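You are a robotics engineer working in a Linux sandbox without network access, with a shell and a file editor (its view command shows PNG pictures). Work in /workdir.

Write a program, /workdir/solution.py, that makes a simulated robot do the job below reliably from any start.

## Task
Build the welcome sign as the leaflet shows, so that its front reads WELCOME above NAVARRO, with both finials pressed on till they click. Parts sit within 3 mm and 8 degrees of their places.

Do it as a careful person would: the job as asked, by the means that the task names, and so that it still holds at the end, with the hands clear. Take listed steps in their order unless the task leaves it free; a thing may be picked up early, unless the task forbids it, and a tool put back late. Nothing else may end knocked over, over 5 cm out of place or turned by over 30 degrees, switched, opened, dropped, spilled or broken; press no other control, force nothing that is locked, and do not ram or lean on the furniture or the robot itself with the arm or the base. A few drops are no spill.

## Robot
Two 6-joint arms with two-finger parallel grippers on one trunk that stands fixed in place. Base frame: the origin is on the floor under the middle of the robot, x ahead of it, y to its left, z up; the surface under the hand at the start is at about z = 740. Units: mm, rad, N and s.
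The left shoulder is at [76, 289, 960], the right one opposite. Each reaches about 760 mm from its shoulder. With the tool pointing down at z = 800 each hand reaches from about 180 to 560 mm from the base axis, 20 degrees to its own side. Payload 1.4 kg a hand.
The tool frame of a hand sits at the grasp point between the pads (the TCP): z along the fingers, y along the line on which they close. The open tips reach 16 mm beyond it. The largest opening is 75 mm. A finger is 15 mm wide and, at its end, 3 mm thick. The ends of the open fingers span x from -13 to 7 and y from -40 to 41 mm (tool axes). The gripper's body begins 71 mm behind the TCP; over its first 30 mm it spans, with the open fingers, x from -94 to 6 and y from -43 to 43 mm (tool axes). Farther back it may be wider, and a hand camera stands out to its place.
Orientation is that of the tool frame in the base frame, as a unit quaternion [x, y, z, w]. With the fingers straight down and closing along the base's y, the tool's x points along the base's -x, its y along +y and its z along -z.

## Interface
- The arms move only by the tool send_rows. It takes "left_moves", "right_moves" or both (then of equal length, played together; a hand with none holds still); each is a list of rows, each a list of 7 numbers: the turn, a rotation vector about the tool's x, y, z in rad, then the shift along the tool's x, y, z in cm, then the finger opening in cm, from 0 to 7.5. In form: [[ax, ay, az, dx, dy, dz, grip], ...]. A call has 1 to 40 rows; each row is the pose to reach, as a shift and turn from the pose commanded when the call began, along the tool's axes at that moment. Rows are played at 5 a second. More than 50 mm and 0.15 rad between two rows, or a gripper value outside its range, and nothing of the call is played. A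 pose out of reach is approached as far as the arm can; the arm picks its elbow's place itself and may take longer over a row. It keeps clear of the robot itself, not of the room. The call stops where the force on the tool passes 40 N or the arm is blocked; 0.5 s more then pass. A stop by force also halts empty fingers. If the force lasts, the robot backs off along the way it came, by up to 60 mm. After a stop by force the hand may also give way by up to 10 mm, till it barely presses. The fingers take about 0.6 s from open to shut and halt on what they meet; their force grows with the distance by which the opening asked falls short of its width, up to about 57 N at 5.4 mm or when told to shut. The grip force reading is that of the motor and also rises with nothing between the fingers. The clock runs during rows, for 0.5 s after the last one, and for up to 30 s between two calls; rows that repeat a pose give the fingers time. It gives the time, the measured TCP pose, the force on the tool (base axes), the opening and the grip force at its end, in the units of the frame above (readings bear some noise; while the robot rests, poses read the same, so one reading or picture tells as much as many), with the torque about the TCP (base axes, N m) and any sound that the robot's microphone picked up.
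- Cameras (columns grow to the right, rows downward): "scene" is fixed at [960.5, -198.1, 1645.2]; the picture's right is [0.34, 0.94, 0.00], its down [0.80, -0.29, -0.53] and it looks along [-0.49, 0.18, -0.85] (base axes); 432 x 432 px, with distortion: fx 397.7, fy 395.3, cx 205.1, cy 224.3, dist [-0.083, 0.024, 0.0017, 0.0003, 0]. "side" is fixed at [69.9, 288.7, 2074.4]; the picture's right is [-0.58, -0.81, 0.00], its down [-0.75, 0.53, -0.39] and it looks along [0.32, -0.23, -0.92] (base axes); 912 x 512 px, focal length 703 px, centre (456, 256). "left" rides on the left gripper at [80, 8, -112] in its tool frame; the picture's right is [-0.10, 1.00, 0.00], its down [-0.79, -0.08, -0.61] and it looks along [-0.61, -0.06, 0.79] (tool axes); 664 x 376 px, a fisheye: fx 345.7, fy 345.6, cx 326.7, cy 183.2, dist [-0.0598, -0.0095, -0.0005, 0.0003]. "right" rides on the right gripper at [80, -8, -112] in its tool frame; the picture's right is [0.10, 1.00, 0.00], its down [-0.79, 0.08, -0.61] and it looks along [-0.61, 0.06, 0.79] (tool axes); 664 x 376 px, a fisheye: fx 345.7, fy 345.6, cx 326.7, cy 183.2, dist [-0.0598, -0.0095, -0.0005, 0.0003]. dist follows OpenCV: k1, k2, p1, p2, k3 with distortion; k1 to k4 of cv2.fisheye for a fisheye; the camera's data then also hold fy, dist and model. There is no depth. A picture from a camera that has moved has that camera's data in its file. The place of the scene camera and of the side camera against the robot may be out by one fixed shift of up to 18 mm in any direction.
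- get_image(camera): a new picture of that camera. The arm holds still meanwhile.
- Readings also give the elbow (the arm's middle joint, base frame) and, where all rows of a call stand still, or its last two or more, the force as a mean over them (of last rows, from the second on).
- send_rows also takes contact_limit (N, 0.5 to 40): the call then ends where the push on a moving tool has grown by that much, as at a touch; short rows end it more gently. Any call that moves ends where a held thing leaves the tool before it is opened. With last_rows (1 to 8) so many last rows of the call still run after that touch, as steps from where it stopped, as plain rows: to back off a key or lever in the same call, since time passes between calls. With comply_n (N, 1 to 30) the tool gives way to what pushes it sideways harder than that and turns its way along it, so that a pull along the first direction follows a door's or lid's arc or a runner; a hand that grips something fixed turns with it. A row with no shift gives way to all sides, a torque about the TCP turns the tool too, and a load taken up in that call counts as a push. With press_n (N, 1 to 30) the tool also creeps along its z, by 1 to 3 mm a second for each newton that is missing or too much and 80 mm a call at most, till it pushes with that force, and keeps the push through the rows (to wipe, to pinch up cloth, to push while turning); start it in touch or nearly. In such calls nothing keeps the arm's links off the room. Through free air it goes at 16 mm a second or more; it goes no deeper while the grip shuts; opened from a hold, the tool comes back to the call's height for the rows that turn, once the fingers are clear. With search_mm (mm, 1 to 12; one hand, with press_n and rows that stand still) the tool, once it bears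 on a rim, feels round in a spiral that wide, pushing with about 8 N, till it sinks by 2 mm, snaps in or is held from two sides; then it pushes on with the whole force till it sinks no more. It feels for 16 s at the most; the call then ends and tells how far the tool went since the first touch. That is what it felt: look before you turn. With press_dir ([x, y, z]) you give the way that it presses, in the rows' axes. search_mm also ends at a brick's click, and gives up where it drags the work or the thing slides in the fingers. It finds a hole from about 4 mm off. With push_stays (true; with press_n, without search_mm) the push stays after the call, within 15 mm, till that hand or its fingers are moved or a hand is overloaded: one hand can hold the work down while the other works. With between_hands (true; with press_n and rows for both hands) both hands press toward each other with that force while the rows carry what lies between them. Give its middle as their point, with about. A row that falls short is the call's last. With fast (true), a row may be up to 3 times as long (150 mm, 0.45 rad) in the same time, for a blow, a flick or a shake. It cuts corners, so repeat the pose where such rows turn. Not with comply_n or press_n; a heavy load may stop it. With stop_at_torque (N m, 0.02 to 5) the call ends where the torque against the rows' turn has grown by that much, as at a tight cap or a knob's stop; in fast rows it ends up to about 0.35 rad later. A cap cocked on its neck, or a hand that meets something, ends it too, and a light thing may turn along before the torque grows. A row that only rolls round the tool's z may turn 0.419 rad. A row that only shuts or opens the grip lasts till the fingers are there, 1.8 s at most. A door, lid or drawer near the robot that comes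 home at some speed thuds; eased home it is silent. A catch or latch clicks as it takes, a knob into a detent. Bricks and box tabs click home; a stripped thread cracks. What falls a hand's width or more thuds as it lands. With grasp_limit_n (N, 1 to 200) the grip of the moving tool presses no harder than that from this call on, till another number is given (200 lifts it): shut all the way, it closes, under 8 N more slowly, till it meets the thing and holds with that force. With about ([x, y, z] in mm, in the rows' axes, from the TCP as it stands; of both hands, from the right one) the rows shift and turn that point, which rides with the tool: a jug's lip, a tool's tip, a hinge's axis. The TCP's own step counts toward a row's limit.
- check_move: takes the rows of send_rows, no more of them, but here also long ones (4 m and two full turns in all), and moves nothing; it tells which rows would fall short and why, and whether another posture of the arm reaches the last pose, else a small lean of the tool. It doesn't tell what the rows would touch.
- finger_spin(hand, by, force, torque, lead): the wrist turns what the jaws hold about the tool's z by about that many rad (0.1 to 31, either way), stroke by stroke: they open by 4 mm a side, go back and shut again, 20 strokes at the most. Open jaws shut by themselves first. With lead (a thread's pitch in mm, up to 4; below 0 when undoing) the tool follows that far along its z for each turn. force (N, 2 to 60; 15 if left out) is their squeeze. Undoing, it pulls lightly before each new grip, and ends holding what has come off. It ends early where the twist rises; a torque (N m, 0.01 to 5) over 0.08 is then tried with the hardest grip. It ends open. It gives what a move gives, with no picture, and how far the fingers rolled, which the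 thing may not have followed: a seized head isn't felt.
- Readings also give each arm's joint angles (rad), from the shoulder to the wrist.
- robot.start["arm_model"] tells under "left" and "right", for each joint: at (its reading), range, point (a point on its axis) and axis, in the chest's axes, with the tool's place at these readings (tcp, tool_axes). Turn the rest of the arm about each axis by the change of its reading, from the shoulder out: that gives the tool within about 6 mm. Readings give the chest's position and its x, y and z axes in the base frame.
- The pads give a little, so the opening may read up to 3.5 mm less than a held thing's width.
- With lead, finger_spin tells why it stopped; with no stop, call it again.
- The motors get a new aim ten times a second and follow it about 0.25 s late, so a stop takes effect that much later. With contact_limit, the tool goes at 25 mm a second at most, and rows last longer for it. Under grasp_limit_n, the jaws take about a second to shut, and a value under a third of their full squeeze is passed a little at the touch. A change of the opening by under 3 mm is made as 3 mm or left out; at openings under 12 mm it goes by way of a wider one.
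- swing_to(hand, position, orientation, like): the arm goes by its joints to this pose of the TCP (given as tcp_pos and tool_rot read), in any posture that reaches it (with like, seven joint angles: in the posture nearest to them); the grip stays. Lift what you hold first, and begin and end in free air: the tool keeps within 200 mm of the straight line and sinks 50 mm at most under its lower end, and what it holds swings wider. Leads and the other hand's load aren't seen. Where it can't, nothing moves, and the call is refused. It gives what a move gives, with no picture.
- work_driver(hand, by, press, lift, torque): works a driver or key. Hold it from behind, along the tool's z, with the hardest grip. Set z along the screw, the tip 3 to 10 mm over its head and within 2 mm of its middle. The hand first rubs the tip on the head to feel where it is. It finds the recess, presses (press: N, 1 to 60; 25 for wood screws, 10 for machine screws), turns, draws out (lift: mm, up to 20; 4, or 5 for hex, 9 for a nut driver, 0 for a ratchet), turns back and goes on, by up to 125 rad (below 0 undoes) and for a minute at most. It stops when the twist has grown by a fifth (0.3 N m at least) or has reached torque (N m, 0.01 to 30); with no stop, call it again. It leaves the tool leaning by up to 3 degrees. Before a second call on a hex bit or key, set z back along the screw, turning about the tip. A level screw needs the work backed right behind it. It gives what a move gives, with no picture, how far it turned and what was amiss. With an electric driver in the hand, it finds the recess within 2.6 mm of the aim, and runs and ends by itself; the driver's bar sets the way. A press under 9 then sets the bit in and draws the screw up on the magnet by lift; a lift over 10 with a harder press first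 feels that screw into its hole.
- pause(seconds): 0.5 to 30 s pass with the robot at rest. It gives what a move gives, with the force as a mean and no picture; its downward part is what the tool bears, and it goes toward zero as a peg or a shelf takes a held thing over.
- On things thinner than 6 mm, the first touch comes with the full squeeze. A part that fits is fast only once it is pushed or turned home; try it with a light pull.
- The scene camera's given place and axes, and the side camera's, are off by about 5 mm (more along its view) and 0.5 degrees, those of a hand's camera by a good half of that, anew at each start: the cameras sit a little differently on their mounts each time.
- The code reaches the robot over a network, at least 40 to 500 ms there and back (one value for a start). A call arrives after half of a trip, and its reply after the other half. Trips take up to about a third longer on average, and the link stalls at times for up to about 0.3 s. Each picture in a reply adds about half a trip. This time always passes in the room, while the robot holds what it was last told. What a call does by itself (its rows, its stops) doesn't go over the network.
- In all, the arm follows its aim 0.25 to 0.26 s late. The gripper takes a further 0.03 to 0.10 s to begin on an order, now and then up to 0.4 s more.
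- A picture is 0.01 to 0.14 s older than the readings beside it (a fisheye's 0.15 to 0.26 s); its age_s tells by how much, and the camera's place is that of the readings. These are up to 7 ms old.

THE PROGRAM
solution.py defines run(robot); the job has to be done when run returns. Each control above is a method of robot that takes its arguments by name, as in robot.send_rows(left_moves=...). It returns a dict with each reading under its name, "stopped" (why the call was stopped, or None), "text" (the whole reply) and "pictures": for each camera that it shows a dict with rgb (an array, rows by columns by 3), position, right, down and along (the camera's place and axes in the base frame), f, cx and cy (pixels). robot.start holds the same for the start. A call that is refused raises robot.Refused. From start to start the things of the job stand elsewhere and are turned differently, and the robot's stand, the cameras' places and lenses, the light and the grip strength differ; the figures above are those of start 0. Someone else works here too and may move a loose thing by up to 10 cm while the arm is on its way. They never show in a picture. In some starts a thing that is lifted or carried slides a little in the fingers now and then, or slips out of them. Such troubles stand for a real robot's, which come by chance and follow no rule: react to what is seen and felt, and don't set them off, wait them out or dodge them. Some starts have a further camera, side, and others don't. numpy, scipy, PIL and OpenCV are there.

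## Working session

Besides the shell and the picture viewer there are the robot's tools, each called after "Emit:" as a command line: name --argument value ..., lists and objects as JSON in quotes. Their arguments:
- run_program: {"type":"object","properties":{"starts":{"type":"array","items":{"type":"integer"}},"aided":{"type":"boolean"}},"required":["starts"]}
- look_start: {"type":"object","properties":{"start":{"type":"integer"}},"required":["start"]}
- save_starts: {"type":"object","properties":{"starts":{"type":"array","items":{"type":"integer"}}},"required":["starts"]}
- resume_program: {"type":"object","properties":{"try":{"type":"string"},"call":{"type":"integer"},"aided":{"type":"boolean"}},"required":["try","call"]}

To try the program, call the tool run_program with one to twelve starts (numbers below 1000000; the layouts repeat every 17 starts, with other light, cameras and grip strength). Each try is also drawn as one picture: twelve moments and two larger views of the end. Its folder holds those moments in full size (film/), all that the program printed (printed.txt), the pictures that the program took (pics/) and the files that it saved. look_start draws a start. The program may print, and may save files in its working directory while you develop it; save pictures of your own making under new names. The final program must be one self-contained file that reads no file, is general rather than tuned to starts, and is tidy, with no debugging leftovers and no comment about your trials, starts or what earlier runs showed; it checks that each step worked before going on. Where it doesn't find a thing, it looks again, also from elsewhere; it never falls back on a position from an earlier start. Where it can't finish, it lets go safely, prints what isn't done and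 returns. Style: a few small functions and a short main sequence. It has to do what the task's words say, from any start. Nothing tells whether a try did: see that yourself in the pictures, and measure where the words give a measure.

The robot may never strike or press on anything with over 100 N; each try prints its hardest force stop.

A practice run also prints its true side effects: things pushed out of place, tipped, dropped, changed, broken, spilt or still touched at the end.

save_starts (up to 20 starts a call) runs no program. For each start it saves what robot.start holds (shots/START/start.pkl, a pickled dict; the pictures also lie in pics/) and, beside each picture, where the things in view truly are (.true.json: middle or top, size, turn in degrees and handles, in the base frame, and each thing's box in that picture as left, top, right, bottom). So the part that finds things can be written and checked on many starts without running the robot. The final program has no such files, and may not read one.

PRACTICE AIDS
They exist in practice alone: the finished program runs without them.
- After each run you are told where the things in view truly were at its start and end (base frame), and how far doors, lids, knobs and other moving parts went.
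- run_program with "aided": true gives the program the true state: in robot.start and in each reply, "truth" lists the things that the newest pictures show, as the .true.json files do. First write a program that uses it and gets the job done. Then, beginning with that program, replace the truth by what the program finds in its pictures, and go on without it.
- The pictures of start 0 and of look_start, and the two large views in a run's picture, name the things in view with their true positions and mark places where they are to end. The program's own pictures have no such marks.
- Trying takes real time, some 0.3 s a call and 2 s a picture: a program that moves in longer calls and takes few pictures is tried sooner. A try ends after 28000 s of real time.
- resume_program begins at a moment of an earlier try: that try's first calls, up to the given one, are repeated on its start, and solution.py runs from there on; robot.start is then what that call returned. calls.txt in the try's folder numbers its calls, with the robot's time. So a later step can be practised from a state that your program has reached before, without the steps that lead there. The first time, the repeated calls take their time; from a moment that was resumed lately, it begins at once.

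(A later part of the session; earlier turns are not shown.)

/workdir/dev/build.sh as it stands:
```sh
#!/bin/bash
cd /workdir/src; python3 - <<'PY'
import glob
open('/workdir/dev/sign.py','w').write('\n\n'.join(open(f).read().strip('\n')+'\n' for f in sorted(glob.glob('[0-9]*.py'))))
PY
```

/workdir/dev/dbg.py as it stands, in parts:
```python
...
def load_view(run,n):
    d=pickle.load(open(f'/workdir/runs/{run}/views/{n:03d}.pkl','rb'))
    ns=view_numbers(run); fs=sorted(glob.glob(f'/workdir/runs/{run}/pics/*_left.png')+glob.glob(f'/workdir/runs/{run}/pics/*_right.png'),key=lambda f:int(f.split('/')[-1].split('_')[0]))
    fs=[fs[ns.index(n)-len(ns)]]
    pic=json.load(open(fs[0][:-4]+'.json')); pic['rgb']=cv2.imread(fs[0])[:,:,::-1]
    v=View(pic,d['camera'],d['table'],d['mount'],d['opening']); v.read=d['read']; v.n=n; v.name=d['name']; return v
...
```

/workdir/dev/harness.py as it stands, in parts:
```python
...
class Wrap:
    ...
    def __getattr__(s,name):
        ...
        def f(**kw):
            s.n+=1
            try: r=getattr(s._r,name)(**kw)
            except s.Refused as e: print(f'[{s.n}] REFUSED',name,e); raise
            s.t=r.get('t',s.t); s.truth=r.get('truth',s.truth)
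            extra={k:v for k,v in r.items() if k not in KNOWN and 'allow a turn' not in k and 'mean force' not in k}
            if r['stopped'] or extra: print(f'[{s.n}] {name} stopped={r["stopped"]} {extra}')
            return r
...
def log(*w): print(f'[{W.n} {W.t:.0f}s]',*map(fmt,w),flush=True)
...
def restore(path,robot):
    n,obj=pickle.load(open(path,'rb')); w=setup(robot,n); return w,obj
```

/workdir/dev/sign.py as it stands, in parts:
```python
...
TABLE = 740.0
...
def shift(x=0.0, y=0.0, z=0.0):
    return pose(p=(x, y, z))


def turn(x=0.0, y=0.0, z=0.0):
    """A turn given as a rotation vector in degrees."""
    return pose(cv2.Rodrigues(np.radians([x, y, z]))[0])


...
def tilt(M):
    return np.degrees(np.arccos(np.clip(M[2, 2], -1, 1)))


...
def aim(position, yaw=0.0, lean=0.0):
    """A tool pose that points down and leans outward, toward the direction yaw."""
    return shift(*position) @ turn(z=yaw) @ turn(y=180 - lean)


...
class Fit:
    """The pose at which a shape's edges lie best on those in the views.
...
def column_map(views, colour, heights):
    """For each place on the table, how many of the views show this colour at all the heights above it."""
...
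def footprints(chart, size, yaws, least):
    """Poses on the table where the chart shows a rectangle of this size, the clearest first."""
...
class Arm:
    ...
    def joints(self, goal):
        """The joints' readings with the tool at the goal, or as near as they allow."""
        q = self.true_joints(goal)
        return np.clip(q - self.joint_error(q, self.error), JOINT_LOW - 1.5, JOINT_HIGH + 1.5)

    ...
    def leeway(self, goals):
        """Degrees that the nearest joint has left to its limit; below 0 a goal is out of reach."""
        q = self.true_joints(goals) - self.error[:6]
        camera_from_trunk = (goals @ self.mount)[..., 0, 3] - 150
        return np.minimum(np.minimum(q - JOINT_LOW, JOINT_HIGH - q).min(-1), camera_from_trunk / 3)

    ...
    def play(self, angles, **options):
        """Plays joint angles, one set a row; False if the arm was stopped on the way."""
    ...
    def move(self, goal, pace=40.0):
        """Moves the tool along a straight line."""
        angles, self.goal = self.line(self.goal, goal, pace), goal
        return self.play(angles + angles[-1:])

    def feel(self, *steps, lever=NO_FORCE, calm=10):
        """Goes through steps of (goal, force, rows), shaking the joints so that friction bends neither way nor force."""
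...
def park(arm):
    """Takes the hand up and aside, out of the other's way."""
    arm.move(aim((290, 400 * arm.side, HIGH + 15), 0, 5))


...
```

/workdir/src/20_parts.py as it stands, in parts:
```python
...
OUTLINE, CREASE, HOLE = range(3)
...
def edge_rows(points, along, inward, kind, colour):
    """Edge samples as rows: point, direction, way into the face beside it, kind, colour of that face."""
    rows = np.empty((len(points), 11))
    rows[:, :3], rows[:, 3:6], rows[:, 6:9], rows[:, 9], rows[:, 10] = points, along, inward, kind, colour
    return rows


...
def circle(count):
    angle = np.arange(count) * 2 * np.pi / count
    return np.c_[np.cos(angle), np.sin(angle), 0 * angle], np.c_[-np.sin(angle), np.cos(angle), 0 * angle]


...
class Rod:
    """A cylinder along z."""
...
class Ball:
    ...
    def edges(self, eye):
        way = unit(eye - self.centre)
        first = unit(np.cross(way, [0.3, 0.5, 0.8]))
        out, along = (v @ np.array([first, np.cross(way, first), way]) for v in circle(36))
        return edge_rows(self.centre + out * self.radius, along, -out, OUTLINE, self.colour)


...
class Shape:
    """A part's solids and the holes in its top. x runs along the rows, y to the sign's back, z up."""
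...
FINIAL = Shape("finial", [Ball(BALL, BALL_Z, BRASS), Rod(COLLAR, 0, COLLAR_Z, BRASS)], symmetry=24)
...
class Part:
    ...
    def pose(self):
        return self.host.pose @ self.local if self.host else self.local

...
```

View /workdir/tmp/a.png

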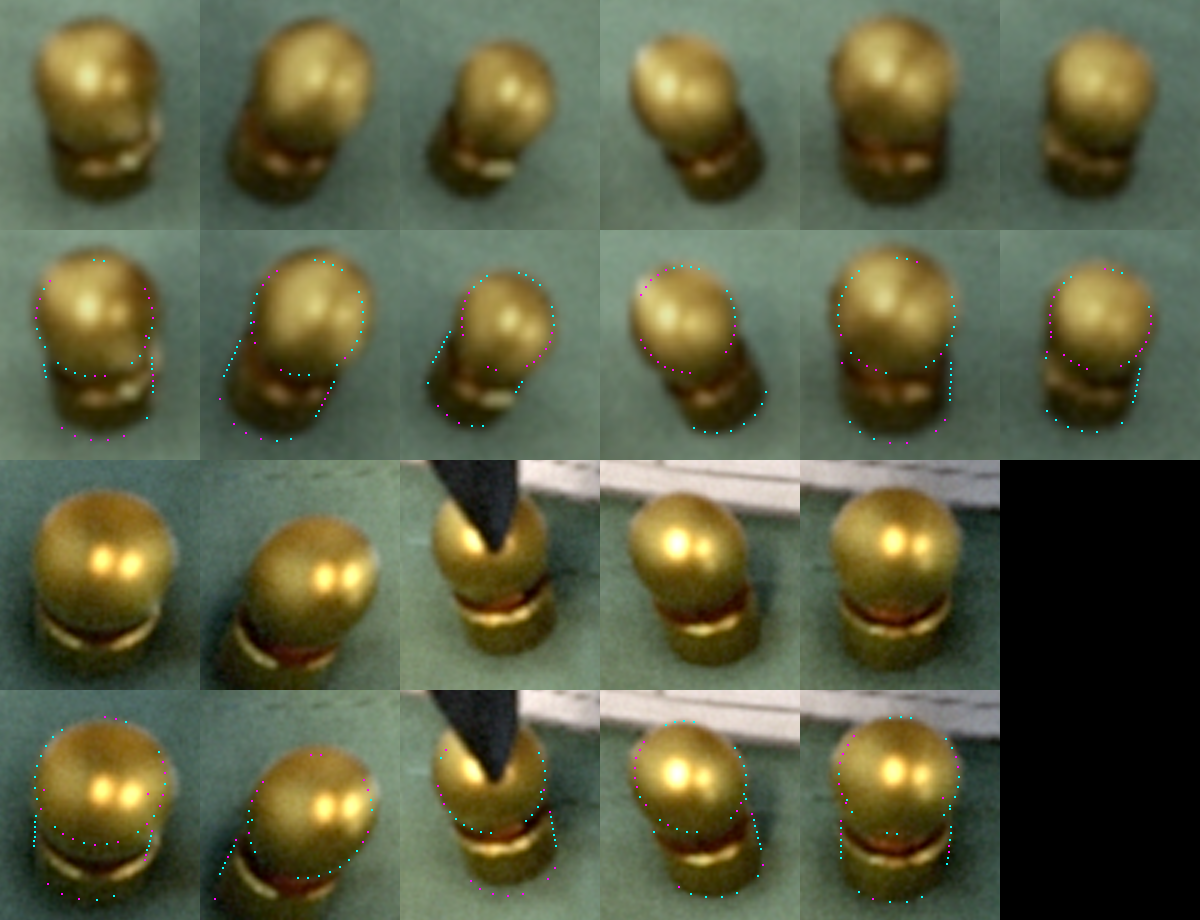

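```bash
cd /workdir && python3 - <<'EOF'
p='/workdir/src/20_parts.py'; s=open(p).read()
s=s.replace('''        out, along = (v @ np.array([first, np.cross(way, first), way]) for v in circle(36))
        return edge_rows(self.centre + out * self.radius, along, -out, OUTLINE, self.colour)''','''        out, along = (v @ np.array([first, np.cross(way, first), way]) for v in circle(48))
        return edge_rows(self.centre + out * self.radius, along, -out, OUTLINE, self.colour)[out[:, 2] > -0.33]''')
open(p,'w').write(s)
EOF
dev/build.sh; cd dev; cat > t13.py <<'EOF'
from harness import *
from scipy.optimize import minimize
cases=[]
for run,ns in (('013_start5',[69,71,73]),('009_start11',[93,95,97]),('013_start0',[67,69,71,73])):
    views=[load_view(run,n) for n in ns]
    for spot in footprints(column_map(views,BRASS,[8,29]),(22,22),[0],0.4)[:2]:
        for v in views:
            f=Fit([v],FINIAL,spot,(6,6,2,.5,.5,0))
            if f.count>30 and f.share>.4: cases.append((v,f.pose))
print(len(cases))
def score(r,z,c,h):
    S=Shape('f',[Ball(r,z,BRASS),Rod(c,0,h,BRASS)])
    fs=[Fit([v],S,p,(3,3,1,.3,.3,0),search=False) for v,p in cases]
    return np.mean([f.share for f in fs])
for r in (11,11.5,12,12.5):
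    for c in (9,9.5,10,10.5):
        print(r,c,[round(score(r,z,c,12),2) for z in (21,22,23,24,25,26)])
EOF
python3 t13.py | sed 's/np.float64//g'
```

```text
11
11 9 [(0.57), (0.56), (0.58), (0.63), (0.66), (0.66)]
11 9.5 [(0.57), (0.6), (0.64), (0.67), (0.67), (0.64)]
11 10 [(0.61), (0.61), (0.66), (0.69), (0.66), (0.67)]
11 10.5 [(0.62), (0.66), (0.65), (0.66), (0.65), (0.67)]
11.5 9 [(0.55), (0.56), (0.61), (0.6), (0.65), (0.6)]
11.5 9.5 [(0.58), (0.6), (0.66), (0.63), (0.64), (0.66)]
11.5 10 [(0.63), (0.65), (0.72), (0.67), (0.66), (0.67)]
11.5 10.5 [(0.67), (0.7), (0.68), (0.68), (0.69), (0.71)]
12 9 [(0.55), (0.62), (0.64), (0.65), (0.63), (0.63)]
12 9.5 [(0.61), (0.64), (0.68), (0.68), (0.68), (0.69)]
12 10 [(0.68), (0.66), (0.69), (0.69), (0.73), (0.72)]
12 10.5 [(0.68), (0.69), (0.71), (0.74), (0.78), (0.76)]
12.5 9 [(0.54), (0.57), (0.59), (0.59), (0.6), (0.56)]
12.5 9.5 [(0.61), (0.62), (0.61), (0.63), (0.66), (0.6)]
12.5 10 [(0.64), (0.63), (0.65), (0.69), (0.68), (0.64)]
12.5 10.5 [(0.63), (0.68), (0.71), (0.73), (0.7), (0.62)]
```

```bash
cd /workdir && sed -i 's/^BALL, BALL_Z, COLLAR, COLLAR_Z = .*/BALL, BALL_Z, COLLAR, COLLAR_Z = 12.0, 25.5, 10.5, 14.0/' src/20_parts.py && dev/build.sh && cat > solution.py <<'EOF'
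import sys; sys.path.insert(0,'/workdir/dev')
from harness import *
def run(robot):
    w,(arms,base)=restore('/workdir/runs/013_start4/surv.pkl',robot)
    for a in arms: a.robot=w
    a=arms[1]; yaw=-27; r=600
    P=np.array([60+r*np.cos(np.radians(yaw)),-300+r*np.sin(np.radians(yaw))])
    a.grip=36
    a.move(aim((*P,900),yaw,45))
    for lean,roll in ((50,0),(60,0),(75,0),(60,40),(60,-40),(70,60),(70,-60)):
        g=aim((*P,830),yaw,lean)@turn(z=roll)
        a.move(g); hi=a.pose
        a.play([a.joints(shift(z=-d)@g) for d in range(4,96,4)],contact_limit=7)
        log(lean,roll,'leeway',a.leeway(g),'tcp z',a.pose[2,3]-TABLE,'camera z',(a.pose@a.mount)[2,3]-TABLE,'lean now',180-tilt(a.pose),a.reply['right_ft_force'])
        if lean==75: w.get_image(camera='scene')
        a.move(g)
    park(a)
EOF
```

```text
(no output)
```

Emit:
resume_program --try "013_start4" --call 74

```text
start 4: the program ran to its end; ended at 145 s after 24 calls; force stops 0; side effects: none; picture: runs/014_start4/film.png
truly, at the start (base frame, mm): sign base middle [425.0, -18.0, 753.0], turned -93.0 degrees; sign post middle [585.0, 338.0, 808.0], turned -86.0 degrees; sign post middle [590.0, 268.0, 808.0], turned -86.0 degrees; letter rail middle [297.0, -21.0, 751.0], turned -94.0 degrees; letter block middle [304.0, -343.0, 763.0], turned -89.0 degrees; letter block middle [485.0, 238.0, 763.0], turned -127.0 degrees; letter block middle [225.0, -257.0, 763.0], turned -74.0 degrees; letter block middle [380.0, 276.0, 763.0], turned -86.0 degrees; letter block middle [557.0, -255.0, 763.0], turned -88.0 degrees; letter block middle [440.0, 224.0, 763.0], turned -78.0 degrees; letter block middle [430.0, -245.0, 763.0], turned -109.0 degrees; letter block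 middle [426.0, 348.0, 763.0], turned -118.0 degrees; letter block middle [479.0, -278.0, 763.0], turned -80.0 degrees; letter block middle [271.0, 289.0, 763.0], turned -83.0 degrees; letter block middle [554.0, 184.0, 763.0], turned -67.0 degrees; letter block middle [445.0, -329.0, 763.0], turned -94.0 degrees
truly, at the end (base frame, mm): sign base middle [425.0, -18.0, 753.0], turned -93.0 degrees; sign post middle [585.0, 338.0, 808.0], turned -86.0 degrees; sign post middle [590.0, 268.0, 808.0], turned -86.0 degrees; letter rail middle [297.0, -21.0, 751.0], turned -94.0 degrees; letter block middle [304.0, -343.0, 763.0], turned -89.0 degrees; letter block middle [485.0, 238.0, 763.0], turned -127.0 degrees; letter block middle [225.0, -257.0, 763.0], turned -74.0 degrees; letter block middle [380.0, 276.0, 763.0], turned -86.0 degrees; letter block middle [557.0, -255.0, 763.0], turned -88.0 degrees; letter block middle [440.0, 224.0, 763.0], turned -78.0 degrees; letter block middle [430.0, -245.0, 763.0], turned -109.0 degrees; letter block middle [426.0, 348.0, 763.0], turned -118.0 degrees; letter block middle [479.0, -278.0, 763.0], turned -80.0 degrees; letter block middle [271.0, 289.0, 763.0], turned -83.0 degrees; letter block middle [554.0, 184.0, 763.0], turned -67.0 degrees; letter block middle [445.0, -329.0, 763.0], turned -94.0 degrees
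ne, as far along as the tool got {'stopped in row 5 (right hand)': "the force on the tool changed by as much as was asked; the commanded pose now lies on the row's line, as far along as the tool got"}
[80 106s] 60 0 leeway 63.16 tcp z 79.61 camera z 65.60 lean now 60.10 [-0.5, -0.1, -0.7]
[83] send_rows stopped=stopped in row 4 (right hand): the force on the tool changed by as much as was asked; the commanded pose now lies on the row's line, as far along as the tool got {'stopped in row 4 (right hand)': "the force on the tool changed by as much as was asked; the commanded pose now lies on the row's line, as far along as the tool got"}
[83 110s] 75 0 leeway 34.13 tcp z 85.87 camera z 37.28 lean now 74.83 [0.9, -0.5, -0.1]
[87] send_rows stopped=stopped in row 11 (right hand): the force on the tool changed by as much as was asked; the commanded pose now lies on the row's line, as far along as the tool got {'stopped in row 11 (right hand)': "the force on the tool changed by as much as was asked; the commanded pose now lies on the row's line, as far along as the tool got"}
[87 116s] 60 40 leeway 61.12 tcp z 56.98 camera z 54.25 lean now 60.49 [1.1, 0.9, -0.6]
[90] send_rows stopped=stopped in row 5 (right hand): the force on the tool changed by as much as was asked; the commanded pose now lies on the row's line, as far along as the tool got {'stopped in row 5 (right hand)': "the force on the tool changed by as much as was asked; the commanded pose now lies on the row's line, as far along as the tool got"}
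[90 124s] 60 -40 leeway 60.97 tcp z 82.35 camera z 89.10 lean now 59.83 [0.9, 0.4, -0.7]
[93] send_rows stopped=stopped in row 5 (right hand): the force on the tool changed by as much as was asked; the commanded pose now lies on the row's line, as far along as the tool got {'stopped in row 5 (right hand)': "the force on the tool changed by as much as was asked; the commanded pose now lies on the row's line, as far along as the tool got"}
[93 131s] 70 60 leeway 39.63 tcp z 80.84 camera z 74.37 lean now 69.94 [-1.5, 0.7, -0.3]
[96] send_rows stopped=stopped in row 4 (right hand): the force on the tool changed by as much as was asked; the commanded pose now lies on the row's line, as far along as the tool got {'stopped in row 4 (right hand)': "the force on the tool changed by as much as was asked; the commanded pose now lies on the row's line, as far along as the tool got"}
[96 140s] 70 -60 leeway 39.42 tcp z 82.86 camera z 88.48 lean now 70.08 [-0.1, 0.3, 0.6]
```

```bash
cd /workdir && python3 - <<'EOF'
p='/workdir/dev/harness.py'; s=open(p).read()
s=s.replace("""if r['stopped'] or extra: print(f'[{s.n}] {name} stopped={r["stopped"]} {extra}')""","""extra={k:v for k,v in extra.items() if not k.startswith('stopped')}
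            if r['stopped'] or extra: print(f'[{s.n}] {name} stopped={str(r["stopped"])[:110]} {str(extra)[:170]}')""")
open(p,'w').write(s)
EOF
cat > solution.py <<'EOF'
import sys; sys.path.insert(0,'/workdir/dev')
from harness import *
def run(robot):
    w,(arms,base)=restore('/workdir/runs/013_start4/surv.pkl',robot)
    for a in arms: a.robot=w
    a=arms[1]; yaw=-27; r=600
    P=np.array([60+r*np.cos(np.radians(yaw)),-300+r*np.sin(np.radians(yaw))])
    a.grip=36
    a.move(aim((*P,900),yaw,45))
    for lean,roll in ((60,0),(78,0),(75,35),(75,-35)):
        g=aim((*P,830),yaw,lean)@turn(z=roll)
        a.move(g); c=(g@a.mount)[2,3]-TABLE; out=[]
        for h in (45,36,30,24,18,12,6):
            a.feel((shift(z=h-c)@g,NO_FORCE,2),calm=4)
            out.append(f'{h}:{(a.pose@a.mount)[2,3]-TABLE:.1f}/{a.pose[2,3]-TABLE:.0f}')
        log(lean,roll,*out,a.reply['right_ft_force'])
        if roll==0: w.get_image(camera='scene')
        a.move(g)
    park(a)
EOF
```

```text
(no output)
```

Emit:
resume_program --try "013_start4" --call 74

```text
start 4: the program ran to its end; ended at 174 s after 40 calls; force stops 0; side effects: none; picture: runs/015_start4/film.png
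truly, at the start (base frame, mm): sign base middle [425.0, -18.0, 753.0], turned -93.0 degrees; sign post middle [585.0, 338.0, 808.0], turned -86.0 degrees; sign post middle [590.0, 268.0, 808.0], turned -86.0 degrees; letter rail middle [297.0, -21.0, 751.0], turned -94.0 degrees; letter block middle [304.0, -343.0, 763.0], turned -89.0 degrees; letter block middle [485.0, 238.0, 763.0], turned -127.0 degrees; letter block middle [225.0, -257.0, 763.0], turned -74.0 degrees; letter block middle [380.0, 276.0, 763.0], turned -86.0 degrees; letter block middle [557.0, -255.0, 763.0], turned -88.0 degrees; letter block middle [440.0, 224.0, 763.0], turned -78.0 degrees; letter block middle [430.0, -245.0, 763.0], turned -109.0 degrees; letter block middle [426.0, 348.0, 763.0], turned -118.0 degrees; letter block middle [479.0, -278.0, 763.0], turned -80.0 degrees; letter block middle [271.0, 289.0, 763.0], turned -83.0 degrees; letter block middle [554.0, 184.0, 763.0], turned -67.0 degrees; letter block middle [445.0, -329.0, 763.0], turned -94.0 degrees
truly, at the end (base frame, mm): sign base middle [425.0, -18.0, 753.0], turned -93.0 degrees; sign post middle [585.0, 338.0, 808.0], turned -86.0 degrees; sign post middle [590.0, 268.0, 808.0], turned -86.0 degrees; letter rail middle [297.0, -21.0, 751.0], turned -94.0 degrees; letter block middle [304.0, -343.0, 763.0], turned -89.0 degrees; letter block middle [485.0, 238.0, 763.0], turned -127.0 degrees; letter block middle [225.0, -257.0, 763.0], turned -74.0 degrees; letter block middle [380.0, 276.0, 763.0], turned -86.0 degrees; letter block middle [557.0, -255.0, 763.0], turned -88.0 degrees; letter block middle [440.0, 224.0, 763.0], turned -78.0 degrees; letter block middle [430.0, -245.0, 763.0], turned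 -109.0 degrees; letter block middle [426.0, 348.0, 763.0], turned -118.0 degrees; letter block middle [479.0, -278.0, 763.0], turned -80.0 degrees; letter block middle [271.0, 289.0, 763.0], turned -83.0 degrees; letter block middle [554.0, 184.0, 763.0], turned -67.0 degrees; letter block middle [445.0, -329.0, 763.0], turned -94.0 degrees
[83 115s] 60 0 45:46.1/60 36:37.6/51 30:31.1/45 24:24.7/39 18:18.9/33 12:13.8/28 6:12.6/26 [1.1, -0.4, 2.5]
[93 132s] 78 0 45:42.2/96 36:37.1/93 30:29.5/85 24:23.6/80 18:18.5/74 12:17.7/75 6:17.7/77 [-3.4, 1.4, 6.9]
[103 149s] 75 35 45:45.7/85 36:36.6/75 30:31.3/70 24:25.9/65 18:18.5/57 12:16.3/57 6:16.8/58 [-1.6, 0.0, 3.8]
[112 168s] 75 -35 45:45.2/76 36:36.8/67 30:30.8/61 24:23.9/55 18:18.6/49 12:18.1/50 6:18.0/51 [-1.6, 0.5, 3.1]
```

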